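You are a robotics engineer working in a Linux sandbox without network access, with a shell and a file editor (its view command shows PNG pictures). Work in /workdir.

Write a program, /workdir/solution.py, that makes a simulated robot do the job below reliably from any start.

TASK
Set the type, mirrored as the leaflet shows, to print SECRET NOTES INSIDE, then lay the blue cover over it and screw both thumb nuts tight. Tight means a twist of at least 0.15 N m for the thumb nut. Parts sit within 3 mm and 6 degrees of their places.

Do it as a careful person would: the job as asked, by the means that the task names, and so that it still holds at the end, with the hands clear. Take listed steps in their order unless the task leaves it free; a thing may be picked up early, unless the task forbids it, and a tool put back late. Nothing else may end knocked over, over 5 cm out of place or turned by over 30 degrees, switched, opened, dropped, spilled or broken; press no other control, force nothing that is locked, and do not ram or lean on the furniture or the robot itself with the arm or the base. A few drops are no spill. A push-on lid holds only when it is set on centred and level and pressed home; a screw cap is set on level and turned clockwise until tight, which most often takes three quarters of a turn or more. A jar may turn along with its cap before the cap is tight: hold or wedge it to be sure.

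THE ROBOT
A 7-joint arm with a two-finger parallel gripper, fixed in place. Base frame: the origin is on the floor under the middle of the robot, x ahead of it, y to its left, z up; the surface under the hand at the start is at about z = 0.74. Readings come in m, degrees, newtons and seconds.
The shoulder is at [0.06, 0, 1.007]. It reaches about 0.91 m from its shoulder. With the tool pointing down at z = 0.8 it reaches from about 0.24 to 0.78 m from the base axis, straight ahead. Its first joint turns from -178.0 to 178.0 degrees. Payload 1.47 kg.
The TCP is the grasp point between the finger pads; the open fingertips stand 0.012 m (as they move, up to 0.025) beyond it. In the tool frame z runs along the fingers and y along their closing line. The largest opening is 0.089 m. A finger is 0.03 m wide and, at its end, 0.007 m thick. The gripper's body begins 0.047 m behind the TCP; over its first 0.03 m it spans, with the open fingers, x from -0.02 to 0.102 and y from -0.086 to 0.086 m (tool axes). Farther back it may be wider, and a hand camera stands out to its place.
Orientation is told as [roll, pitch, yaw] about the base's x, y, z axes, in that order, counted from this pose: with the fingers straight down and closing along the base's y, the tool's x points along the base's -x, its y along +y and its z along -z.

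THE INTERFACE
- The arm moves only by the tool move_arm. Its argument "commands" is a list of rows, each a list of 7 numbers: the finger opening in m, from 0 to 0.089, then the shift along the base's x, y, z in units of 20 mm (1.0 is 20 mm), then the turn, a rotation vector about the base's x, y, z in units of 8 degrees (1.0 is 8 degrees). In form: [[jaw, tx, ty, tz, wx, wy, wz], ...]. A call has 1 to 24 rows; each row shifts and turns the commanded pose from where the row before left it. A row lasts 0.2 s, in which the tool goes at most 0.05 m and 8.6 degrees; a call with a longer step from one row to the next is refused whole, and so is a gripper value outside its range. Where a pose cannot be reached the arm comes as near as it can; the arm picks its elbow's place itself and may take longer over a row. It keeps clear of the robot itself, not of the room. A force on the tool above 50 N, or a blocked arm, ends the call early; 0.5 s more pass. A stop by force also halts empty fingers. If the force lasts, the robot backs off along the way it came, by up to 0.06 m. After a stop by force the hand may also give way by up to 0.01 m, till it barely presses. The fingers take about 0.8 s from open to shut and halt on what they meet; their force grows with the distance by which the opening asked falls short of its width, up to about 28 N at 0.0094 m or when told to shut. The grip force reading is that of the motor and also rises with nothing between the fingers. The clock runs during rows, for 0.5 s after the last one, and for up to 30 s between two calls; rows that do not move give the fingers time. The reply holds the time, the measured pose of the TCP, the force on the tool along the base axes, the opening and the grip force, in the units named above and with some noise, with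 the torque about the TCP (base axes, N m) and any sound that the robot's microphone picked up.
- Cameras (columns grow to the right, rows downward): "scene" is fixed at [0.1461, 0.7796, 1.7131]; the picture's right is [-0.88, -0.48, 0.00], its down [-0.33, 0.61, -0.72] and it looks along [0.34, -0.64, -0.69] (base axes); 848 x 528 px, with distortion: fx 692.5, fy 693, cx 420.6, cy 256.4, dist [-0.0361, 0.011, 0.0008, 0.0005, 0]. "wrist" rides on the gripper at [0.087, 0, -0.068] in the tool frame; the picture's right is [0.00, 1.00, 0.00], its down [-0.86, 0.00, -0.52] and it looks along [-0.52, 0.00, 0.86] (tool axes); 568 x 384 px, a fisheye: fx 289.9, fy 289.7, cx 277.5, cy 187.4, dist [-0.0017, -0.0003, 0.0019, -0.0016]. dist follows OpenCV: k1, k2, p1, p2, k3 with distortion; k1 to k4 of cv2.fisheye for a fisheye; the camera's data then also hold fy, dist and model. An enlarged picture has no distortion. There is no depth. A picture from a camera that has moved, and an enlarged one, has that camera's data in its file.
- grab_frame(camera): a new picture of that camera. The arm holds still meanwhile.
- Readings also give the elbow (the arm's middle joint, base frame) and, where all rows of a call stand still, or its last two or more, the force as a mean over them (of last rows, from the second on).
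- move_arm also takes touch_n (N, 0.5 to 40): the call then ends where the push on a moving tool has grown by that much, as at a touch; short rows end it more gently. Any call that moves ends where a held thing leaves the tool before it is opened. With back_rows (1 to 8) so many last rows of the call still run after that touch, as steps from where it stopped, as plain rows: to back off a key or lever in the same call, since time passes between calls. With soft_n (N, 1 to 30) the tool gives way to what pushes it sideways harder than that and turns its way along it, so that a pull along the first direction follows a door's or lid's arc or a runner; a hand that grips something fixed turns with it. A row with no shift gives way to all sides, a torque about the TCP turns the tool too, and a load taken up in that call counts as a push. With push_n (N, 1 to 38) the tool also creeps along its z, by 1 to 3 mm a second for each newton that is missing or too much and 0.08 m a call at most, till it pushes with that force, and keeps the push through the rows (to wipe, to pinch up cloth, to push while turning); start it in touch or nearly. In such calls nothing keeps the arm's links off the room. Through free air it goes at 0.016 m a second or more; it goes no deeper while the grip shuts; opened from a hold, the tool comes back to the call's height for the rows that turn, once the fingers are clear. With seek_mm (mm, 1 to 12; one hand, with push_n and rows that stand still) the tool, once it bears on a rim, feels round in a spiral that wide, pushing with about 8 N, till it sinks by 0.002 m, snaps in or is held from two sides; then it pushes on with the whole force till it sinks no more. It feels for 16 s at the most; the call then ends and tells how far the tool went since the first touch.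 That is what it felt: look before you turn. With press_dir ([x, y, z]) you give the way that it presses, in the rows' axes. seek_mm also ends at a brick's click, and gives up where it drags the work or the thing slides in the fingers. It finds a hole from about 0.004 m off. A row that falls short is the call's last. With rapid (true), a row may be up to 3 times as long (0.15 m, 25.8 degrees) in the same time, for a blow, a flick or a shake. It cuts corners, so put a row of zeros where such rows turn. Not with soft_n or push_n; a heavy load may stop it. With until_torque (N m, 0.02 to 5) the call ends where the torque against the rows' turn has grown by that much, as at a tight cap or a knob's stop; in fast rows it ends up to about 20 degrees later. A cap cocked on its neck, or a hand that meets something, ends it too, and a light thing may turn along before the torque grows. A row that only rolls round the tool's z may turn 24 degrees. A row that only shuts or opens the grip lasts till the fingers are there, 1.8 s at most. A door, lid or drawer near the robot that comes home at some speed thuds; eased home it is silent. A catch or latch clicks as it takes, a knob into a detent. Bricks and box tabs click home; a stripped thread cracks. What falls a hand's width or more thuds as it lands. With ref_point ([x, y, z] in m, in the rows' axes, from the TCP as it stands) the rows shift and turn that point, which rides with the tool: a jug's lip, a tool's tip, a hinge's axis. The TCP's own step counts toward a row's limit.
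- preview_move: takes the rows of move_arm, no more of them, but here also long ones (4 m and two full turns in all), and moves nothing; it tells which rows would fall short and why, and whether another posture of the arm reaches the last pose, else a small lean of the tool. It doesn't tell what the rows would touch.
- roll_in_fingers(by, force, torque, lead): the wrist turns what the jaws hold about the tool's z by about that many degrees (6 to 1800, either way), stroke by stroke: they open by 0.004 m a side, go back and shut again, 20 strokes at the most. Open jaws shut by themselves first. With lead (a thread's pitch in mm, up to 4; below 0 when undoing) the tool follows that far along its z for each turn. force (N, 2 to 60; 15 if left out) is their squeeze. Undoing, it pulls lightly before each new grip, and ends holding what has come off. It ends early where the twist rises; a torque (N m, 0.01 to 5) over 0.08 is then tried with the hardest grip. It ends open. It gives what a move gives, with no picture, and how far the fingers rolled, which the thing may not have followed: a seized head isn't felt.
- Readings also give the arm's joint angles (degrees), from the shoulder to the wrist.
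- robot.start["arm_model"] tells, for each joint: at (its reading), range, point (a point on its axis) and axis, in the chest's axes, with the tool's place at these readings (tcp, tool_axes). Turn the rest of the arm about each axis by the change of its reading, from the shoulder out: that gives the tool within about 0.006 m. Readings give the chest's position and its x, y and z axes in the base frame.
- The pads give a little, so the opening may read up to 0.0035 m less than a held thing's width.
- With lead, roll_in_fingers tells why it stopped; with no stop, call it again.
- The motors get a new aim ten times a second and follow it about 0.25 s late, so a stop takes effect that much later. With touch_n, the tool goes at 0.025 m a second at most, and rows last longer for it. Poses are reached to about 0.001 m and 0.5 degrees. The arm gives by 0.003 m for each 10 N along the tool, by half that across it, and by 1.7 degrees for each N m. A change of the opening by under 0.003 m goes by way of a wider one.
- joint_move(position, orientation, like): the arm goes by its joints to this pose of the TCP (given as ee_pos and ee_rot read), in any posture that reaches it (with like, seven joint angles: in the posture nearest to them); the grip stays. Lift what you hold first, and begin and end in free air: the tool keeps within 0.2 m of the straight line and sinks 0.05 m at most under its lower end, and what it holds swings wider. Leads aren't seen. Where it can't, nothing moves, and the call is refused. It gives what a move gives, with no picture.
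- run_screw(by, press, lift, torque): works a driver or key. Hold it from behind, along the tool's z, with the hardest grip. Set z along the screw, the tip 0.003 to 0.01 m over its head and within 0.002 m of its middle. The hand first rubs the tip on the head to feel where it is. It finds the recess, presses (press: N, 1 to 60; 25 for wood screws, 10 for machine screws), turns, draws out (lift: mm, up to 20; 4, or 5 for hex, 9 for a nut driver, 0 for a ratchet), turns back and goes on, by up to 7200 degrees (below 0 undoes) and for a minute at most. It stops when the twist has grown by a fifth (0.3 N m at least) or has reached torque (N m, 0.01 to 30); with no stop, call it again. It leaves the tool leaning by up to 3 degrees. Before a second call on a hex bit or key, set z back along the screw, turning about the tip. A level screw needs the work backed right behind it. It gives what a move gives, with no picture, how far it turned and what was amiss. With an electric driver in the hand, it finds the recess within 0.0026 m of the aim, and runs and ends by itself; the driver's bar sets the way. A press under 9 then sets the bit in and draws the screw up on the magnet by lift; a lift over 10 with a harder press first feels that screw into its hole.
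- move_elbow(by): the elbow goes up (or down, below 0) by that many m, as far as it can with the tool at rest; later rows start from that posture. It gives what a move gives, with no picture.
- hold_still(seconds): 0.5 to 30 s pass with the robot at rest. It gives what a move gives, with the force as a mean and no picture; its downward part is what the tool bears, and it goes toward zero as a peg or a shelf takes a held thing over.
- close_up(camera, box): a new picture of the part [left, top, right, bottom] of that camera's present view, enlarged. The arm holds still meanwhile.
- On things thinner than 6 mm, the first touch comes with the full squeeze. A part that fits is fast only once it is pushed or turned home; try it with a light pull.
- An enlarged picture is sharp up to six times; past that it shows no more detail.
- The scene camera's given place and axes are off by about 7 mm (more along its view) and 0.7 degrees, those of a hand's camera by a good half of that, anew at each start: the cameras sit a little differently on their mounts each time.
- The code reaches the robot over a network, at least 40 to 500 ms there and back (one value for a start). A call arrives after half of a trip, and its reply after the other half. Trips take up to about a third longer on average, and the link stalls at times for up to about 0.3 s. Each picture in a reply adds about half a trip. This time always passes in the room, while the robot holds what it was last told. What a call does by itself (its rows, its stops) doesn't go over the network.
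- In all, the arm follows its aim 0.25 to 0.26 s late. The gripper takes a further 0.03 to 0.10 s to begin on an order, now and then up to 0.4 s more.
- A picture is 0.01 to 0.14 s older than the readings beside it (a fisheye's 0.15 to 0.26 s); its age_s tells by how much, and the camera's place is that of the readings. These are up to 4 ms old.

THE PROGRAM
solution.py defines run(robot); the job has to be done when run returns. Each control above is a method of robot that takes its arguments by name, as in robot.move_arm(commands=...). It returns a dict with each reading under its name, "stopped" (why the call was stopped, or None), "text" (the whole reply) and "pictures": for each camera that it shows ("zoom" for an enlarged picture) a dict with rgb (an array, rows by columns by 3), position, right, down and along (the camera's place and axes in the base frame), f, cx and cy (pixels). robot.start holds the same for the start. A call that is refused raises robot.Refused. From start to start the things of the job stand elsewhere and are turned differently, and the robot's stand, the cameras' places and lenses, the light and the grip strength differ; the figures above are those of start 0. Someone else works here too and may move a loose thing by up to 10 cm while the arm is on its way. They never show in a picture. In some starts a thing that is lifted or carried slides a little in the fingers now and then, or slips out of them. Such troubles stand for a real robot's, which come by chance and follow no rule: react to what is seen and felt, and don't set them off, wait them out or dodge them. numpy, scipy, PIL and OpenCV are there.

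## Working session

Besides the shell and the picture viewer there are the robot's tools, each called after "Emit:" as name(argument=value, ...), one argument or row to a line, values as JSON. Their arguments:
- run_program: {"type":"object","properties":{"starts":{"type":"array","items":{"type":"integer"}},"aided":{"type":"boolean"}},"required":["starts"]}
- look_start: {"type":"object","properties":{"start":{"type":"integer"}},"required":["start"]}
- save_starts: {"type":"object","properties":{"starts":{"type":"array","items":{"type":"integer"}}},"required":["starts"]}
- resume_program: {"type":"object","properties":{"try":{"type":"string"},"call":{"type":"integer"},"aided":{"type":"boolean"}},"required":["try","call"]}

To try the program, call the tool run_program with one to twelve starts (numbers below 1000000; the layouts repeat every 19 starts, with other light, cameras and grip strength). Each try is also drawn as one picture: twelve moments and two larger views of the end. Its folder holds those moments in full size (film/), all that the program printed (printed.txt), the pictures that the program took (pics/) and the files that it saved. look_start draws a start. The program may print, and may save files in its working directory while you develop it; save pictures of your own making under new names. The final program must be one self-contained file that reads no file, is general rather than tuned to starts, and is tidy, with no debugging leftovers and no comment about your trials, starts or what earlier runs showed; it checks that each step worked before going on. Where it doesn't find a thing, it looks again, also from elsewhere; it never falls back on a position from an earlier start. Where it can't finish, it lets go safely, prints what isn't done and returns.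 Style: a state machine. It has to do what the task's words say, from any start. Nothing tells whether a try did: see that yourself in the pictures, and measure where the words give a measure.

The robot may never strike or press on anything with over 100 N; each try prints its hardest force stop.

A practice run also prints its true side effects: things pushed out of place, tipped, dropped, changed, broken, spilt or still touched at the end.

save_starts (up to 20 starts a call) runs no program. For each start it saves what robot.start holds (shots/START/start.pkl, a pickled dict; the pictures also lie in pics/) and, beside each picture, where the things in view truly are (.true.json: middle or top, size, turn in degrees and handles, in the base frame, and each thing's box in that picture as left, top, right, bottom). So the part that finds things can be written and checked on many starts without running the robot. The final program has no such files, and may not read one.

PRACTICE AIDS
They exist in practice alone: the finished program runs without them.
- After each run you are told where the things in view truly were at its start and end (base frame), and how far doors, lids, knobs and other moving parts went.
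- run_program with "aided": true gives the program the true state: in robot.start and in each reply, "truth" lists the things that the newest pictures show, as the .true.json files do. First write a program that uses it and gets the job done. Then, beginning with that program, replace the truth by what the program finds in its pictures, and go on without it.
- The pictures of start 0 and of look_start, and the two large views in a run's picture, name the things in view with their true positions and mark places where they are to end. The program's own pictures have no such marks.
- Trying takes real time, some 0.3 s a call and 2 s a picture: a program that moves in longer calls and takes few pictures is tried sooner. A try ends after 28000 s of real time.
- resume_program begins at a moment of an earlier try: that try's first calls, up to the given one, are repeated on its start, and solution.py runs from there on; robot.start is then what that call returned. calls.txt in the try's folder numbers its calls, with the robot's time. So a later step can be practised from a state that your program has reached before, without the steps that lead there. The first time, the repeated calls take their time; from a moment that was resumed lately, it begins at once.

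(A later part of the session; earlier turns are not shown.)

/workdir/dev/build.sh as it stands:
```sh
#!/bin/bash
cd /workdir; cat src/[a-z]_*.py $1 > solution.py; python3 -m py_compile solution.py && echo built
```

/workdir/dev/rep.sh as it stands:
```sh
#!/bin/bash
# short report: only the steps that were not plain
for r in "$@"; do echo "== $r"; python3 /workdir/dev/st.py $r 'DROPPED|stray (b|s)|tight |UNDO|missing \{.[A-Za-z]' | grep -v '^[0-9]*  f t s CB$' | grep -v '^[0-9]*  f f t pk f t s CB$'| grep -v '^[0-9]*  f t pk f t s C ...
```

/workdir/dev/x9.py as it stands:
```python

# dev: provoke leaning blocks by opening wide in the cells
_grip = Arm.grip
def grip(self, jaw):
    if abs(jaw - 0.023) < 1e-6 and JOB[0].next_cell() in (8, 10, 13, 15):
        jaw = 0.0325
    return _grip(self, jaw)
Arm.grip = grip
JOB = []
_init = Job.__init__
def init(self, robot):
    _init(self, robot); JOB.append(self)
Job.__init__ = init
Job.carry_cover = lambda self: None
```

```bash
cd /workdir && sed -n 331,560p src/e_job.py; cat src/f_rest.py
```

```text
            seen = [self.spot_cover(view, place, 0.16, [place[2] - world.table])]
        else:
            view = arm.look(place + 0.015 * UP, 80)
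            seen = self.notice(view)
        seen = [thing for thing in seen if thing and thing.kind == kind and apart(thing.pose, self.target.pose) < 0.012]
        pose = self.stands(view, kind, self.target.pose) if kind in GLYPHS and not seen else None
        if pose is not None:
            seen = [Thing(kind, pose)]
            world.learn(seen)
        if not seen:
            world.blobs += [place + 0.015 * UP] * (kind != "cover")
            return self.look_around
        if not self.plan(seen):
            return self.choose
        shift, turn = step_from(above, raised(self.grasp.hand, APPROACH))
        if np.linalg.norm(shift) > 0.006 or np.linalg.norm(turn) > 6:
            if looks % 3 < 2:
                return self.fetch
            arm.jaw = self.grasp.opening
            self.travel(raised(self.grasp.hand, APPROACH))
        return self.take

    def take(self):
        """Go down to the thing and shut the fingers on it."""
        arm, kind, grasp = self.arm, self.target.kind, self.grasp
        log("grasp", place_of(grasp.hand), yaw_of(grasp.hand), pitch_of(grasp.hand), grasp.final, grasp.release, grasp.width, grasp.opening)  #DBG
        self.world.forget(self.target)
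        self.width = 0.0
        if arm.feel(raised(grasp.hand, 0.002)):
            arm.settle(grasp.hand, 0.0012 if kind in GLYPHS else 0.0005, 3)
            hold = inverse(arm.pose) @ self.target.pose
            self.width = arm.grip(0.0)
        exact = grasp.final and kind == self.wanted()
        if not (-0.004 < self.width - grasp.width < 0.002 if exact else abs(self.width - grasp.width) < 0.009):
            self.misses += 1
            arm.grip(grasp.opening)
            self.rise()
            return self.look_around
        self.misses = 0
        self.hold = frame((hold[0, 3], 0, hold[2, 3]), pitch=-pitch_of(arm.pose))
        if exact:
            return {"cover": self.carry_cover, "nut": self.start_nut}.get(kind, self.set_block)
        if kind in STRAY_PARTS:
            self.hold = grasp.hold
        elif kind in GLYPHS:
            self.hold = self.hold @ frame(yaw=round(yaw_of(hold) / 90) * 90)
        return self.park

    def holding(self):
        return self.arm.width > 0.6 * self.width

    def dropped(self):
        """The thing has left the fingers: look for it below."""
        log("DROPPED", self.target.kind)  #DBG
        self.target = Thing(self.target.kind, self.arm.pose)
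        self.hold = None
        self.rise()
        return self.check_cover if self.target.kind == "cover" else self.look_around

    def put_back(self):
        """The held thing can't go to its place now: put it down, and then look at the work."""
        if self.holding():
            self.rise()
        if not self.holding():
            return self.dropped
        self.unsure = True
        return self.return_cover if self.target.kind == "cover" else self.park

    def set_down(self, hand):
        """Carry the held thing there and lower it until it bears; False if it stopped too high."""
        arm = self.arm
        there = self.travel(raised(hand, APPROACH), rest=0)
        if there and self.holding() and arm.feel(raised(hand, 0.004), 3.0) and self.holding():
            arm.lower(0.012, 3.0, 0.0015)
        return self.holding() and arm.pose[2, 3] < hand[2, 3] + 0.015 and apart(arm.pose, hand) < 0.01

    def park(self):
        """Put the held thing down where it can be taken the right way."""
        arm, world, kind = self.arm, self.world, self.target.kind
        self.attempt("put down the " + kind, 12)
        pitch = pitch_of(arm.aim) if self.grasp.release is None else self.grasp.release
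        hand = world.parking(kind, self.hold, pitch, self.width + 0.014, 0.3 * place_of(world.plate) + 0.7 * place_of(arm.pose))
        if hand is None:
            raise Stuck("there is no free place on the table")
        log("parking", place_of(hand), twist_of(hand), pitch_of(hand), lean_of(hand @ self.hold))  #DBG
        self.target = Thing(kind, hand @ self.hold)
        if not self.set_down(hand):
            world.things.append(Thing("something", self.target.pose))
            return self.put_back
        arm.grip(self.width + 0.014)
        self.hold = None
        self.rise()
        if kind in STRAY_PARTS:
            self.unsure |= not self.notice(self.look_down(*self.target.pose[:2, 3], 0.22, 25, 45))
        else:
            world.learn([Thing(kind, level(self.target.pose, world.table))])
        return self.look_around if self.unsure else self.choose

    # -- states: the type

    def bring(self, hand):
        """Carry the held thing to a pose just above the plate; False if it didn't get there."""
        arm = self.arm
        if arm.pose[2, 3] > hand[2, 3] + 0.015 or apart(arm.pose, hand) > 0.015:
            if not self.travel(raised(hand, 0.03), rest=0):
                return False
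        return (self.holding() and arm.feel(hand, 4.0, rest=2) and self.holding()
                and np.linalg.norm(step_from(arm.pose, hand)[1]) < 3)

    def set_block(self):
        """Stand the held block in its cell."""
        arm, world, index = self.arm, self.world, self.next_cell()
        if self.attempt("set the " + self.target.kind, 16) % 4 == 3:
            return self.put_back
        if not self.bring(world.cell(index) @ frame((-0.005, 0, 0.019)) @ inverse(self.hold)):
            return self.put_back
        view = arm.look(apply(arm.pose @ self.hold, (-0.03, 0, 0)), 135)
        hold = fit_held_block(view, self.target.kind, self.hold)
        if hold is None or abs(pitch_of(hold)) > 20:
            return self.put_back
        self.hold = hold
        view.hide(block_corners(view.hand @ hold))
        if not self.track_plate(view):
            return self.put_back
        if not self.insert(world.cell(index) @ inverse(hold)):
            return self.set_block if self.holding() else self.dropped
        self.target = Thing(self.target.kind, level(arm.pose @ hold, world.table + CELL_FLOOR))
        arm.grip(self.grasp.width + 0.0036)
        self.hold = None
        arm.send([(0.003 * UP, np.zeros(3))] * 4)
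        self.rise()
        return self.check_block

    def insert(self, seated):
        """Lower the block into its cell, feeling for the cell if it meets the rim. False if it was
        lifted off again; one that sticks stays, since pulling it would lift the plate."""
        arm, depth = self.arm, PLATE_TOP - CELL_FLOOR
        ready = raised(seated, depth + 0.002)
        if arm.feel(ready, 4.0):
            arm.settle(ready)
            log("aim error", (place_of(arm.pose) - place_of(ready)) * 1000)  #DBG
            arm.lower(depth + 0.007, 5.0)
        log("insert", (place_of(arm.pose) - place_of(seated)) * 1000)  #DBG
        rim = arm.pose[2, 3] - seated[2, 3]
        if self.holding() and 0.0025 < rim < depth + 0.002:
            arm.lower(0.008, 9.0, 0.001)
            log("press", (place_of(arm.pose) - place_of(seated)) * 1000)  #DBG
        calm = True
        if self.holding() and max(0.0025, rim - 0.004) < arm.pose[2, 3] - seated[2, 3] < depth + 0.002:
            calm = arm.seek(2.5)
            log("seek", (place_of(arm.pose) - place_of(seated)) * 1000)  #DBG
        if self.holding() and calm and arm.pose[2, 3] - seated[2, 3] < max(0.0025, rim - 0.005):
            return True
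        if rim > 0.0025:
            self.hold = raised(self.hold, np.clip(depth + 0.0003 - rim, -0.008, 0.002))
        return not arm.withdraw(0.012) and self.holding()

    def stands(self, view, letter, near):
        """The pose of the block that stands there, or None."""
        pose, likeness = fit_letter(view, letter, near)
        log("in cell", letter, apply(inverse(near), place_of(pose))[:2] * 1000, wrap(yaw_of(pose) - yaw_of(near)), likeness)  #DBG
        return pose if likeness > 0.85 and apart(pose, near) < 0.0025 and abs(wrap(yaw_of(pose) - yaw_of(near))) < 6 else None

    def check_block(self):
        """See that the block stands where it was left, and how far the plate has given way."""
        world, index = self.world, self.next_cell()
        view = self.arm.look(apply(world.cell(index), (-0.02, 0, 0.01)), 110)
        pose = self.stands(view, self.target.kind, self.target.pose)
        if pose is None:
            return self.look_around
        world.set_cells.append(index)
        if apart(pose, world.cell(index)) > 0.002:
            world.plate = shifted(world.plate, place_of(pose) - place_of(world.cell(index)))
        self.track_plate(view)
        return self.choose

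    def read_type(self, view):
        """Note how the blocks that show their right letter stand on the plate."""
        world = self.world
        for index, (letter, _, _) in enumerate(CELLS):
            pose = self.stands(view, letter, world.cell(index))
            if pose is not None:
                world.type[index] = inverse(world.plate) @ pose

    def check_type(self):
        """Read the whole type before it is covered. A block that stays wrong has to come out
        again, and so have those after it in its line, which leave the fingers no room."""
        world = self.world
        self.arm.jaw = OPEN
        turn = self.attempt("read the type", 16) % 4
        x, y, _ = place_of(world.plate)
        view = self.look_down(x, y, 0.24, 25, 165, ((0, 0), (-0.03, 0.04), (0.02, -0.04), (0, 0))[turn])
        if not self.track_plate(view):
            self.refind_plate()
            return self.check_type
        self.read_type(view)
        wrong = [index for index in world.set_cells if index not in world.type]
        if not wrong or turn == 0:
            return self.choose
        if turn < 3:
            return self.square_up
        after = [index for index in world.type if any(other < index and CELLS[other][2] == CELLS[index][2] for other in wrong)]
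        world.things += [Thing("stray block", world.cell(index)) for index in after]
        world.set_cells, world.type = list(set(world.type) - set(after)), {}
        self.target = Thing("stray block", world.cell(wrong[0]))
        return self.look_around

    def square_up(self):
        """Nudge the blocks that lean in their cells upright, between the very tips of the fingers."""
        arm, world = self.arm, self.world
        for index in set(world.set_cells) - set(world.type):
            hand = raised(world.cell(index), LETTER_HEIGHT + 0.0007 - RIB + fingertip(0.02))
            arm.jaw = 0.035
            if self.travel(raised(hand, 0.03)) and arm.feel(hand, 2.5):
                arm.settle(hand, 0.0005, 3)
                arm.grip(2 * STEM[1][1] + 0.0015)
                arm.grip(0.028)
            self.rise()
        world.type = {}
        return self.check_type

    # -- states: the cover

    def fit_held_cover(self):
        """Look at the cover in the fingers; gives the picture, or None if it isn't seen."""
        view = self.arm.look(apply(self.arm.pose @ self.hold, (0.04, 0, 0)), 170)
        fits = [fit_edges(view, view.blue, view.hand @ frame(pitch=droop) @ self.hold, cover_edges,
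                          FREE, (0.004, 0.002, 0.001), 0.01) for droop in (0, -4, 4, -8)]
        pose, share, found = max(fits, key=lambda fit: fit[1])
        hold = inverse(view.hand) @ pose
        log("held cover", place_of(hold) * 1000, yaw_of(hold), pitch_of(hold), lean_of(hold), "share", share, found[3], "at", place_of(pose) * 1000, yaw_of(pose), pitch_of(pose))  #DBG
        if share < 0.5:
            return None
        self.hold = hold
        return view

    def track_type(self, view):
        """Bring the plate's pose up to date by the letters; False if too few are where they were."""
        world, pairs = self.world, []
        for index, stood in world.type.items():
            if view.sees(apply(world.plate @ stood, FACE[::7])).all():
                pose, likeness = fit_letter(view, CELLS[index][0], world.plate @ stood)
                if likeness > 0.85:
                    pairs.append((place_of(stood), place_of(pose)))
        if len(pairs) < 3:
            return False
        stood, seen = np.transpose(pairs, (1, 0, 2))
        fit = least_squares(lambda x: 1000 * (apply(nudged(world.plate, x, LEVEL), stood) - seen)[:, :2].ravel(),
                            np.zeros(3), loss="cauchy", f_scale=0.3)
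        log("type", len(pairs), fit.x, fit.fun.round(2))  #DBG
        world.plate = nudged(world.plate, fit.x, LEVEL)
        return True

    def cover_hand(self, height):
        """The hand pose that holds the cover so high over its seat."""
        hands = [self.world.plate @ frame((0, 0, COVER_SEAT + height), yaw) @ inverse(self.hold) for yaw in (0, 180)]
        return min(hands, key=lambda hand: abs(twist_of(hand) - twist_of(self.arm.pose)))

    def carry_cover(self):
        """Bring the cover over the plate, high enough that it may droop."""
        if self.bring(self.cover_hand(0.045)) and self.fit_held_cover():
            return self.lay_cover
        return self.put_back

    def lay_cover(self):
        """Lower the cover over the type and the studs, until it or the fingertips bear."""
        arm = self.arm
        if self.attempt("lay the cover", 24) % 6 == 5:
            return self.put_back
        view = arm.feel(self.cover_hand(0.029), 3.0, rest=2) and self.holding() and self.fit_held_cover()
        if not view or not self.track_type(view):
            return self.put_back
        ready = self.cover_hand(0.025)
        if arm.feel(ready, 3.0):
            arm.settle(ready, 0.0003, 5, 0.15)
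            log("aim error", step_from(ready, arm.pose)[0] * 1000, step_from(ready, arm.pose)[1])  #DBG
            arm.lower(0.027, 3.0, 0.002)
        log("cover lowered", step_from(self.cover_hand(0), arm.pose)[0] * 1000, step_from(ready, arm.pose)[1])  #DBG
        if not self.holding():
            return self.dropped
        if arm.pose[2, 3] > self.cover_hand(0.011)[2, 3]:
            arm.feel(raised(arm.aim, ready[2, 3] + 0.004 - arm.aim[2, 3]), 10.0)
            return self.lay_cover
        arm.grip(self.grasp.opening)
        self.hold = None
        self.rise()
        return self.check_cover

    def return_cover(self):
        """Put the cover back on its rest; the type is then read anew."""
        arm, world = self.arm, self.world
        self.attempt("put the cover back", 4)
        hands = [world.rest @ frame(yaw=yaw) @ inverse(self.hold) for yaw in (0, 180)]
        hand = min(hands, key=lambda hand: (not reachable(hand), abs(twist_of(hand) - twist_of(arm.pose))))
        if not self.set_down(hand):
            return self.put_back
        self.target, world.type = Thing("cover", hand @ self.hold), {}
        arm.grip(self.grasp.opening)
        self.hold = None
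        self.rise()
        return self.look_around

    def check_cover(self):
        """See whether the cover lies flat on the plate; if not, it is a loose thing again."""
        world = self.world
        self.arm.jaw = OPEN
        x, y, _ = place_of(world.plate)
        view = self.look_down(x, y, 0.26, 25, 190)
        cover = self.spot_cover(view, (x, y), 0.25, (COVER_SEAT, 0.0, 0.028, 0.04))
        if not cover:
            return self.look_around
        self.track_plate(view)
        off = inverse(raised(world.plate, COVER_SEAT)) @ cover.pose
        log("cover on", place_of(off) * 1000, yaw_of(off), lean_of(off), cover.score)  #DBG
        if np.linalg.norm(place_of(off)) < 0.004 and lean_of(off) < 2:
            world.forget(cover)
            world.covered = True
            self.read_type(view)
        return self.choose

    # -- states: the nuts

    def next_stud(self):
        return self.world.stud(1 if 1 not in self.world.tight else -1)

    def nut_hand(self, height, twist=335):
        """The hand pose, ready to turn clockwise, in which the TCP is so high over the stud's foot."""
        place = place_of(self.next_stud()) + height * UP
        return frame(place, azimuth(place) + twist)

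    def start_nut(self):
        """Set the held nut on its stud."""
        arm = self.arm
        if self.attempt("set a nut on its stud", 16) % 4 == 3:
            return self.put_back
        if not self.bring(self.nut_hand(STUD_TOP + 0.008) @ inverse(self.hold)):
            return self.put_back
        view = arm.look(apply(arm.pose @ self.hold, (-0.03, 0, 0)), 150)
        for freedom in (0, 2):
            pose, share, found = fit_edges(view, view.tint / 200, view.hand @ self.hold, nut_edges,
                                           (freedom,), (0.005, 0.002, 0.0015), 0.01, 0.0006)
            hold = inverse(view.hand) @ pose
            log("held nut", (place_of(hold) - place_of(self.hold)) * 1000, place_of(self.hold) * 1000, share, found[3])  #DBG
            if share > 0.4 and (apart(hold, self.hold) < 0.0013 or self.tries["missed the stud"] % 2):
                self.hold = hold
                break
        view.hide(nut_corners(pose))
        if not (self.track_type(view) or self.track_plate(view)):
            return self.put_back
        ready = self.nut_hand(STUD_TOP + 0.003) @ inverse(self.hold)
        if arm.feel(ready, 3.0):
            arm.settle(ready)
            log("aim error", step_from(ready, arm.pose)[0] * 1000)  #DBG
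            arm.lower(0.009, 5.0, 0.001)
        log("nut touches", step_from(ready, arm.pose)[0] * 1000)  #DBG
        return self.thread_nut if self.holding() else self.dropped

    def thread_nut(self):
        """Turn the nut under a light push, and try with a light pull whether the thread has taken it."""
        arm = self.arm
        arm.send([STILL] * 4, push_n=8.0)
        nut = level(arm.pose @ self.hold, 0)
        log("nut sunk", (arm.pose @ self.hold)[2, 3] - self.world.table)  #DBG
        turns = np.linspace(0, 25 - twist_of(arm.aim), 41)[1:]
        arm.follow([nut @ frame(yaw=turn) @ inverse(nut) @ arm.aim for turn in turns], push_n=6.0)
        low = arm.pose[2, 3]
        arm.send([(0.0045 * UP, np.zeros(3))] + [STILL] * 3)
        pull = -arm.reply["mean force"][2]
        log("pull", pull, arm.pose[2, 3] - low, (arm.pose @ self.hold)[2, 3] - self.world.table)  #DBG
        if not self.holding():
            return self.dropped
        if pull > 2.0 or arm.pose[2, 3] < low + 0.0008:
            arm.send([(-0.002 * UP, np.zeros(3))])
            self.hold = None
            return self.turn_nut
        self.tries["missed the stud"] += 1
        sunk = self.world.table + STUD_TOP - (level(arm.pose, low) @ self.hold)[2, 3]
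        if abs(sunk) < 0.006:
            self.hold = raised(self.hold, sunk - 0.001)
        arm.send([(0.006 * UP, np.zeros(3))] * 2 + [STILL])
        arm.aim = arm.pose
        return self.start_nut

    def straddle(self, twist):
        """Let go of the nut, turn back and centre the open fingers on it."""
        arm = self.arm
        arm.grip(NUT_OPENING)
        arm.aim = arm.pose
        arm.roll(twist - twist_of(arm.aim))
        arm.feel(self.nut_hand(NUT_GRIP, twist), 4.0, rest=2)
        view = arm.look(apply(arm.pose, (-0.03, 0, -0.02)), 150)
        for height in (NUT_SEAT, STUD_TOP - 0.004):
            view.hide(nut_corners(raised(self.next_stud(), height)))
        if not self.track_type(view):
            self.track_plate(view)
        arm.settle(self.nut_hand(NUT_GRIP, twist), 0.0004, 3)

    def turn_nut(self):
        """Give the nut one stroke of the wrist."""
        arm = self.arm
        self.attempt("screw a nut down", 16)
        self.straddle(335)
        arm.grip(0.0)
        if not self.holding():
            return self.dropped
        arm.send([(-0.002 * UP, np.zeros(3))])
        free = arm.roll(25 - twist_of(arm.aim), until_torque=0.12)
        log("stroke", free, twist_of(arm.pose), arm.pose[2, 3] - self.world.table)  #DBG
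        return self.turn_nut if free else self.tighten_nut

    def tighten_nut(self):
        """Tighten the nut by torque, and see that it has come all the way down. The first stroke
        asks for all that the fingers can give; where they slip, the next asks for less."""
        arm = self.arm
        torque = TORQUES[self.attempt("tighten a nut", len(TORQUES))]
        self.straddle(250)
        tight = arm.twist(torque)
        seat = raised(self.next_stud(), NUT_SEAT)
        depth = stud_depth(arm.look(place_of(seat) + NUT_HEIGHT * UP, 60), seat)
        log("tight", tight, depth, arm.reply.get("fingers rolled"))  #DBG
        if not tight or depth is None or depth > 0.002:
            return self.turn_nut
        self.world.tight.append(-1 if 1 in self.world.tight else 1)
        self.rise()
        return self.choose

    # -- states: the end

    def finish(self):
        """Take the hand away."""
        self.arm.jaw = OPEN
        x, y, _ = place_of(self.world.plate)
        self.track_plate(self.look_down(x, y, 0.24, 25, 165))
        print("The type is set, the cover lies on it and both thumb nuts are tight.")

    def give_up(self, reason):
        """Put down what is held, take the hand away and tell what is left undone."""
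        arm, world = self.arm, self.world
        with suppress(Stuck, arm.robot.Refused):
            if self.hold is not None and self.holding():
                self.tries.clear()
                self.rise()
                (self.return_cover if self.target.kind == "cover" else self.park)()
        with suppress(arm.robot.Refused):
            if self.hold is not None and self.holding():
                arm.lower(arm.pose[2, 3] - world.table, 3.0, 0.005)
            arm.grip(min(OPEN, arm.width + 0.008))
            self.rise()
        undone = {f"{len(CELLS) - len(world.set_cells)} blocks are not set": self.next_cell() is not None,
                  "the cover is not on": not world.covered,
                  f"{2 - len(world.tight)} thumb nuts are not tight": len(world.tight) < 2}
        print(f"Stopped: {reason}. Not done: " + ", ".join(text for text in undone if undone[text]) + ".")

def run(robot):
    _LOG.append(open('log.txt', 'w'))  #DBG
    Job(robot).run()
```

```bash
cd /workdir && sh dev/build.sh dev/x9.py && cat dev/st.py && cat dev/ed.py && cat dev/ends.py
```

```text
built
"""state sequence per step, with chosen log lines: st.py run [regex] [first] [last]"""
import sys,re
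L=open(f'/workdir/runs/{sys.argv[1]}/log.txt').read().replace('np.float64','').replace('np.int64','').split('\n')
rx=sys.argv[2] if len(sys.argv)>2 else 'SCATTER|DROPPED|stray (b|s)|parking'
short=dict(choose='',fetch='f',take='t',set_block='s',check_block='CB\n',look_around='LA',examine='EX',dropped='',park='pk',survey='SURVEY',put_back='PB',turn_nut='n')
out=''
for l in L:
    if l.startswith('STATE'):
        n=l.split()[1]; out+=short.get(n,n)+' ' if short.get(n,n) else ''
    elif rx and re.match(rx,l): out+='{'+re.sub(r'(\.\d{3})\d+',r'\1',l).replace('stray stray','').replace(', ',',')+'} '
rows=out.split('\n'); a=int(sys.argv[3]) if len(sys.argv)>3 else 0; b=int(sys.argv[4]) if len(sys.argv)>4 else 99
for i,r in list(enumerate(rows))[a:b]: print(i,r[:1500])
import re
def sub(p,a,b):
    s=open(p).read(); assert s.count(a)==1,(p,a,s.count(a)); open(p,'w').write(s.replace(a,b))
def method(p,name,new):
    s=open(p).read(); m=re.search(r'^    def '+name+r'\(.*?(?=^    def |^    # -- |^\S|\Z)',s,re.S|re.M); assert m,name
    tail=re.search(r'\n*$',m.group(0)).group(0)
    open(p,'w').write(s[:m.start()]+(new.strip('\n')+tail if new else '')+s[m.end():])
def func(p,name,new):
    s=open(p).read(); m=re.search(r'^def '+name+r'\(.*?(?=^\S|\Z)',s,re.S|re.M); assert m,name
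    open(p,'w').write(s[:m.start()]+(new.strip('\n')+'\n\n\n' if new else '')+s[m.end():])
A,B,C,D,E,F=['/workdir/src/'+x+'.py' for x in 'a_base b_vision c_arm d_world e_job f_rest'.split()]
import sys,re; sys.path.insert(0,'dev')
from off import *; from pairs import *
import glob
ims=[]
for run in sys.argv[1:]:
    A=pairs(run); mm,wh=cal(run); p=A[-1]
    t=open(f'runs/{run}/log.txt').read(); m=re.findall(r'^plate (\[[^]]*\]) (\S+) share',t,re.M)[-1]
    plate=frame((*np.array(eval(m[0]))/1000,0.7403),float(m[1]))
    v=view(p[0],p[2],mm,wh)
    xs,ys=np.arange(-0.135,0.135,0.00055),np.arange(-0.075,0.075,0.00055)
    pts=apply(plate,grid(xs,ys,[0.03]))
    im=np.stack([v.sample(v.picture['rgb'][...,c].astype(np.float32),pts).reshape(len(xs),len(ys)).T[::-1] for c in range(3)],-1).astype(np.uint8).copy()
    cv2.putText(im,run,(5,15),0,0.5,(255,0,0),1); ims.append(im)
sheet(ims,2 if len(ims)<5 else 3)
```

Emit:
run_program(
  starts=[28,9,20],
)

```text
start 28: the program ran to its end; ended at 820 s after 482 calls; force stops 0; side effects: wj cover is still touched; picture: runs/032_start28/film.png
truly, at the start (base frame, m): type block middle [0.44, 0.144, 0.756], turned -179.0 degrees; type block middle [0.564, -0.304, 0.756], turned -111.0 degrees; type block middle [0.339, 0.032, 0.756], turned 28.0 degrees; type block middle [0.592, -0.373, 0.756], turned -173.0 degrees; type block middle [0.391, -0.054, 0.756], turned -20.0 degrees; type block middle [0.418, 0.093, 0.756], turned 60.0 degrees; type block middle [0.416, 0.034, 0.756], turned 53.0 degrees; type block middle [0.733, -0.275, 0.756], turned 25.0 degrees; type block middle [0.638, 0.303, 0.756], turned -173.0 degrees; type block middle [0.452, 0.265, 0.756], turned -42.0 degrees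; type block middle [0.424, -0.162, 0.756], turned -21.0 degrees; type block middle [0.541, 0.11, 0.756], turned -58.0 degrees; type block middle [0.456, -0.267, 0.756], turned -52.0 degrees; type block middle [0.66, 0.256, 0.756], turned 139.0 degrees; type block middle [0.507, 0.289, 0.756], turned 76.0 degrees; type block middle [0.669, 0.081, 0.756], turned 105.0 degrees
truly, at the end (base frame, m): type block middle [0.557, -0.125, 0.764], turned -91.0 degrees; type block middle [0.557, -0.103, 0.764], turned -90.0 degrees; type block middle [0.557, -0.081, 0.764], turned -90.0 degrees; type block middle [0.557, -0.059, 0.764], turned -90.0 degrees; type block middle [0.483, -0.015, 0.764], turned -90.0 degrees; type block middle [0.557, -0.015, 0.764], turned -90.0 degrees; type block middle [0.52, -0.114, 0.764], turned -90.0 degrees; type block middle [0.52, -0.092, 0.764], turned 90.0 degrees; type block middle [0.52, -0.07, 0.764], turned -90.0 degrees; type block middle [0.52, -0.048, 0.764], turned -90.0 degrees; type block middle [0.483, -0.081, 0.764], turned -90.0 degrees; type block middle [0.483, -0.125, 0.764], turned 90.0 degrees; type block middle [0.483, -0.103, 0.764], turned 90.0 degrees; type block middle [0.52, -0.026, 0.764], turned -90.0 degrees; type block middle [0.483, -0.059, 0.764], turned -90.0 degrees; type block middle [0.483, -0.037, 0.764], turned -91.0 degrees

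start 9: the program ran to its end; ended at 885 s after 498 calls; force stops 0; side effects: wj cover is still touched; picture: runs/032_start9/film.png
truly, at the start (base frame, m): type block middle [0.44, 0.144, 0.756], turned -179.0 degrees; type block middle [0.564, -0.304, 0.756], turned -111.0 degrees; type block middle [0.339, 0.032, 0.756], turned 28.0 degrees; type block middle [0.592, -0.373, 0.756], turned -173.0 degrees; type block middle [0.391, -0.054, 0.756], turned -20.0 degrees; type block middle [0.418, 0.093, 0.756], turned 60.0 degrees; type block middle [0.416, 0.034, 0.756], turned 53.0 degrees; type block middle [0.733, -0.275, 0.756], turned 25.0 degrees; type block middle [0.638, 0.303, 0.756], turned -173.0 degrees; type block middle [0.452, 0.265, 0.756], turned -42.0 degrees; type block middle [0.424, -0.162, 0.756], turned -21.0 degrees; type block middle [0.541, 0.11, 0.756], turned -58.0 degrees; type block middle [0.456, -0.267, 0.756], turned -52.0 degrees; type block middle [0.66, 0.256, 0.756], turned 139.0 degrees; type block middle [0.507, 0.289, 0.756], turned 76.0 degrees; type block middle [0.669, 0.081, 0.756], turned 105.0 degrees
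truly, at the end (base frame, m): type block middle [0.551, -0.127, 0.764], turned -91.0 degrees; type block middle [0.552, -0.105, 0.764], turned -91.0 degrees; type block middle [0.552, -0.083, 0.764], turned -91.0 degrees; type block middle [0.552, -0.061, 0.764], turned -91.0 degrees; type block middle [0.479, -0.016, 0.764], turned -92.0 degrees; type block middle [0.553, -0.018, 0.764], turned -91.0 degrees; type block middle [0.514, -0.115, 0.764], turned -91.0 degrees; type block middle [0.514, -0.094, 0.764], turned 89.0 degrees; type block middle [0.515, -0.072, 0.764], turned -91.0 degrees; type block middle [0.516, -0.05, 0.764], turned -91.0 degrees; type block middle [0.478, -0.082, 0.764], turned -91.0 degrees; type block middle [0.477, -0.126, 0.764], turned 89.0 degrees; type block middle [0.478, -0.104, 0.764], turned 89.0 degrees; type block middle [0.516, -0.028, 0.764], turned -91.0 degrees; type block middle [0.478, -0.06, 0.764], turned -92.0 degrees; type block middle [0.479, -0.038, 0.764], turned -91.0 degrees

start 20: the program ran to its end; ended at 950 s after 502 calls; force stops 0; side effects: wj cover is still touched; picture: runs/032_start20/film.png
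truly, at the start (base frame, m): type block middle [0.404, 0.146, 0.756], turned 100.0 degrees; type block middle [0.438, -0.154, 0.756], turned -156.0 degrees; type block middle [0.759, 0.241, 0.756], turned 105.0 degrees; type block middle [0.548, -0.144, 0.756], turned -85.0 degrees; type block middle [0.594, -0.118, 0.756], turned -54.0 degrees; type block middle [0.543, 0.409, 0.756], turned -39.0 degrees; type block middle [0.377, -0.135, 0.756], turned -151.0 degrees; type block middle [0.655, -0.111, 0.756], turned -17.0 degrees; type block middle [0.496, 0.365, 0.756], turned -31.0 degrees; type block middle [0.768, 0.296, 0.756], turned -72.0 degrees; type block middle [0.766, -0.167, 0.756], turned 56.0 degrees; type block middle [0.402, -0.072, 0.756], turned -94.0 degrees; type block middle [0.741, -0.089, 0.756], turned 2.0 degrees; type block middle [0.433, 0.251, 0.756], turned -111.0 degrees; type block middle [0.65, 0.432, 0.756], turned -128.0 degrees; type block middle [0.429, 0.194, 0.756], turned 41.0 degrees
truly, at the end (base frame, m): type block middle [0.605, 0.024, 0.764], turned -91.0 degrees; type block middle [0.568, 0.101, 0.764], turned -91.0 degrees; type block middle [0.605, 0.068, 0.764], turned -92.0 degrees; type block middle [0.605, 0.09, 0.764], turned -90.0 degrees; type block middle [0.605, 0.112, 0.764], turned -91.0 degrees; type block middle [0.568, 0.08, 0.764], turned -91.0 degrees; type block middle [0.531, 0.047, 0.764], turned 89.0 degrees; type block middle [0.568, 0.058, 0.764], turned 89.0 degrees; type block middle [0.606, 0.134, 0.764], turned -91.0 degrees; type block middle [0.532, 0.135, 0.764], turned -91.0 degrees; type block middle [0.531, 0.069, 0.764], turned -91.0 degrees; type block middle [0.53, 0.025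, 0.764], turned 89.0 degrees; type block middle [0.567, 0.035, 0.764], turned 89.0 degrees; type block middle [0.568, 0.124, 0.764], turned -91.0 degrees; type block middle [0.532, 0.091, 0.764], turned -91.0 degrees; type block middle [0.531, 0.113, 0.764], turned -91.0 degrees
```

```bash
cd /workdir && W=500 sh dev/rep.sh 032_start28 032_start9 032_start20; for r in 28 9 20; do grep -c square_up runs/032_start$r/log.txt; done
```

```text
== 032_start28
0 locate calibrate SURVEY f t s CB
3  f t s PB {DROPPED R} LA f t s CB
7  f t pk f f t s CB
8  f f t s CB
17  check_type check_type square_up check_type f t <lambda> 
== 032_start9
0 locate calibrate SURVEY f t s CB
7  f t pk f f t s CB
17  check_type check_type square_up check_type f t <lambda> 
== 032_start20
0 locate calibrate SURVEY f t s CB
14  f t pk f f t s CB
17  check_type check_type square_up check_type f t <lambda> 
1
1
1
```

```bash
cd /workdir && for r in 28 9 20; do echo == $r; awk '/STATE check_type/{f=1} f' runs/032_start$r/log.txt | grep -E '^(STATE|in cell|plate)' | python3 -c "
import sys,re
for l in sys.stdin:
    if l.startswith('in cell'):
        m=re.match(r'in cell (\w) \[(.*), (.*)\] (\S+) (\S+)',l); x,y,a,s=map(float,m.groups()[1:])
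        if abs(x)>1 or abs(y)>1 or s<0.9 or abs(a)>3: print('   ',l.strip())
    else: print(l.strip()[:80])
"; done
```

```text
== 28
STATE check_type 790 ('E', [0.4825, -0.0151, 0.7483], -90)
plate [519.4871, -70.2547] -90.5009 share 1.0
    in cell S [2.6522, 0.1974] 5.2489 0.2831
STATE choose 794 ('E', [0.4825, -0.0151, 0.7483], -90)
STATE check_type 794 ('E', [0.4825, -0.0151, 0.7483], -90)
plate [518.6942, -70.3089] -90.4254 share 0.9545
    in cell S [0.7793, -0.1017] 1.4825 0.2878
STATE square_up 801 ('E', [0.4825, -0.0151, 0.7483], -90)
STATE check_type 812 ('E', [0.4825, -0.0151, 0.7483], -90)
plate [519.5758, -70.205] -90.465 share 0.9674
STATE choose 817 ('E', [0.4825, -0.0151, 0.7483], -90)
STATE fetch 817 ('cover', [0.6774, -0.0762, 0.751], -93)
STATE take 821 ('cover', [0.6775, -0.0756, 0.7527], -93)
STATE <lambda> 826 ('cover', [0.6775, -0.0756, 0.7527], -93)
== 9
STATE check_type 854 ('E', [0.4793, -0.0154, 0.7483], -92)
plate [515.2561, -71.326] -91.5057 share 1.0
    in cell S [2.5652, 0.3837] 3.8677 0.3122
STATE choose 858 ('E', [0.4793, -0.0154, 0.7483], -92)
STATE check_type 858 ('E', [0.4793, -0.0154, 0.7483], -92)
plate [515.0819, -71.1299] -91.5178 share 0.9853
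    in cell S [0.2643, 0.0639] 1.7484 0.3104
STATE square_up 861 ('E', [0.4793, -0.0154, 0.7483], -92)
STATE check_type 869 ('E', [0.4793, -0.0154, 0.7483], -92)
plate [515.391, -71.1969] -91.5199 share 1.0
STATE choose 872 ('E', [0.4793, -0.0154, 0.7483], -92)
STATE fetch 873 ('cover', [0.6782, -0.0754, 0.7509], -93)
STATE take 877 ('cover', [0.6778, -0.0755, 0.7521], -93)
STATE <lambda> 880 ('cover', [0.6778, -0.0755, 0.7521], -93)
== 20
STATE check_type 848 ('E', [0.5318, 0.135, 0.748], -91)
plate [567.6879, 79.4937] -90.8633 share 0.9891
    in cell E [0.1436, -1.5094] -0.6093 0.7174
    in cell S [2.6827, -0.424] 5.4026 0.3084
STATE choose 852 ('E', [0.5318, 0.135, 0.748], -91)
STATE check_type 852 ('E', [0.5318, 0.135, 0.748], -91)
plate [567.6767, 79.6764] -90.8828 share 0.7059
    in cell E [0.3912, -1.3162] 0.2586 0.7406
    in cell S [0.3678, -0.9216] 3.1809 0.2767
STATE square_up 856 ('E', [0.5318, 0.135, 0.748], -91)
STATE check_type 868 ('E', [0.5318, 0.135, 0.748], -91)
plate [567.8768, 79.5228] -90.8782 share 1.0
STATE choose 871 ('E', [0.5318, 0.135, 0.748], -91)
STATE fetch 871 ('cover', [0.7125, 0.0796, 0.7499], -90)
STATE take 876 ('cover', [0.7118, 0.0797, 0.7521], -90)
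STATE <lambda> 881 ('cover', [0.7118, 0.0797, 0.7521], -90)
```

```bash
cd /workdir && for f in notype x5 x7; do echo "--- $f"; cat dev/$f.py; done; ls dev | tr '\n' ' '; nproc
```

```text
--- notype

# dev: skip the type, then measure the nuts' torque curves
def _notype():
    Job.next_cell=lambda self:None
    def check_type(self):
        self.world.type={i:None for i in range(17)}; return self.choose
    Job.check_type=check_type
    Job.read_type=lambda self,view:None
    Job.track_type=lambda self,view:not self.world.covered
    Job.missing=lambda self:Counter(["nut"]*(2-len(self.world.tight))+["cover"]*(not self.world.covered))-Counter(t.kind for t in self.world.things)
    orig=Job.finish
    def finish(self):
        arm,w=self.arm,self.world
        def sweep(name,step,count):
            out=[]
            for k in range(count):
                arm.send([(np.zeros(3),step*arm.aim[:3,2])]+[STILL]*2); T=[arm.reply['ft_torque'][2]]
                for _ in range(4): T.append(arm.robot.hold_still(seconds=0.5)['ft_torque'][2])
                out.append(f"{twist_of(arm.pose)-250:.0f}:{np.mean(T):.2f}")
            log("UNDO",name,' '.join(out))
        for side,tight in ((1,[]),(-1,[1])):
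            w.tight=tight; arm.jaw=NUT_OPENING
            self.travel(self.nut_hand(NUT_GRIP+0.03,250)); self.straddle(250); arm.grip(0.0)
            if side<0: sweep('on',-2.0,8)
            sweep('back',3.0,22); sweep('again',-3.0,28)
            arm.grip(NUT_OPENING); self.rise()
        w.tight=[1,-1]
        return orig(self)
    Job.finish=finish
_notype()
--- x5

# dev: scatter things on purpose
def _scatter():
    def wrap_state(name, first):
        orig=getattr(Job,name); done=set()
        def state(self):
            w,arm=self.world,self.arm
            key=(len(w.set_cells),w.covered,len(w.tight))
            if key in done or len(w.set_cells)<first: return orig(self)
            done.add(key)
            rng=np.random.default_rng(int(abs(w.plate[1,3])*1e6)+len(done)+len(name)*100)
            if name=='set_block' and rng.random()<0.25: return orig(self)
            if name=='carry_cover':
                goal=shifted(self.cover_hand(0.045),(rng.uniform(0,0.08),rng.uniform(-0.02,0.02),0))
            else:
                s=rng.uniform(0.15,1.1); end=w.cell(self.next_cell()) if name=='set_block' else self.next_stud()
                p=place_of(arm.pose)*(1-s)+place_of(end)*s+np.r_[rng.normal(0,0.012,2),0]; p[2]=w.table+CARRY+rng.uniform(0,0.02)
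                goal=frame(p,yaw_of(arm.pose),rng.choice([0,0,12,20,28]))
            self.travel(goal,rest=0)
            log("SCATTER",name,place_of(arm.pose),pitch_of(arm.pose))
            arm.jaw=0.06; arm.send([(rng.normal(0,0.008,3)*[1,1,0],np.zeros(3))]*3); arm.grip(0.0)
            return self.dropped
        state.__name__=name; setattr(Job,name,state)
    wrap_state('set_block',2); wrap_state('carry_cover',0); wrap_state('start_nut',0)
_scatter()
--- x7

# dev: skip the type, then measure the nuts' torque curves
def _notype():
    Job.next_cell=lambda self:None
    def check_type(self):
        self.world.type={i:None for i in range(17)}; return self.choose
    Job.check_type=check_type
    Job.read_type=lambda self,view:None
    Job.track_type=lambda self,view:not self.world.covered
    Job.missing=lambda self:Counter(["nut"]*(2-len(self.world.tight))+["cover"]*(not self.world.covered))-Counter(t.kind for t in self.world.things)
    def finish(self):
        arm,w=self.arm,self.world
        def shot(name,T=0.0):
            v=arm.look(place_of(self.next_stud())+(NUT_SEAT+NUT_HEIGHT)*UP,48)
            log("SHOT",name,round(twist_of(arm.pose)-250,1),round(float(T),3),arm.reply['finger_force'],place_of(self.next_stud()),yaw_of(w.plate))
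        def sweep(name,step,count):
            for k in range(count):
                arm.send([(np.zeros(3),step*arm.aim[:3,2])]); T=[arm.reply['ft_torque'][2]]
                for _ in range(2): T.append(arm.robot.hold_still(seconds=0.5)['ft_torque'][2])
                shot(name,np.mean(T))
        def rolls(levels,force=30):
            for T in levels:
                self.straddle(250)
                r=arm.robot.roll_in_fingers(by=90,force=force,torque=T,lead=1.5); arm.note(r); arm.jaw=arm.width
                shot(f"roll{T}/{force}/{r['fingers rolled']}/{'stop' if r['stopped'] else 'none'}")
        def mark(name):
            self.straddle(250); shot(name); arm.roll(4); shot(name)
        w.tight=[]; arm.jaw=NUT_OPENING
        self.travel(self.nut_hand(NUT_GRIP+0.03,250)); mark('normal')
        def low(h):
            arm.settle(self.nut_hand(h,twist_of(arm.aim)),0.0004,3)
        for name,h,how in (('roll',0.05,'roll'),('fast',0.05,'fast'),('lowroll',0.0465,'roll'),('lowfast',0.0465,'fast'),('highfast',0.053,'fast')):
            low(h)
            if how=='roll':
                r=arm.robot.roll_in_fingers(by=90,force=60,torque=0.6,lead=1.5); arm.note(r); arm.jaw=arm.width
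            else:
                arm.grip(0.0); arm.roll(-96)
            mark(name)
        arm.grip(0.0); sweep('back',3.0,20); sweep('again',-3.0,18)
        arm.grip(NUT_OPENING); self.rise()
    Job.finish=finish
    choose=Job.choose
    Job.choose=lambda self:self.finish if self.world.tight else choose(self)
    Job.choose.__name__='choose'
_notype()
build.sh e1.py e2.py ed.py ends.py explib.py fix0.npy fix0g.npy glyphs.npz ins.sh lg.sh m.png m1.png m2.png m3.png mont.py names.json notype.py o.txt o2.txt off.py p50.py p51.py p52.py pairs.py prof.npy q.py rep.sh resume.py scenes_a.png scenes_b.png scenes_c.png shim.py src_v1 src_v2 src_v3 st.py t1.py t10.py t11.py t12.py t13.py t14.py t15.py t16.py t17.py t18.py t19.py t2.py t20.py t21.py t22.py t23.py t24.py t3.py t30.py t31.py t32.py t33.py t34.py t4.py t40.py t41.py t42.py t5.py t50.py t51.py t52.py t53.py t54.py t55.py t56.py t57.py t58.py t59.py t6.py t60.py t61.py t62.py t63.py t64.py t65.py t66.py t67.py t68.py t69.py t7.py t70.py t8.py t9.py vis0.py x.py x1.py x2.py x3.py x4.py x5.py x6.py x7.py x8.py x9.py 2
```

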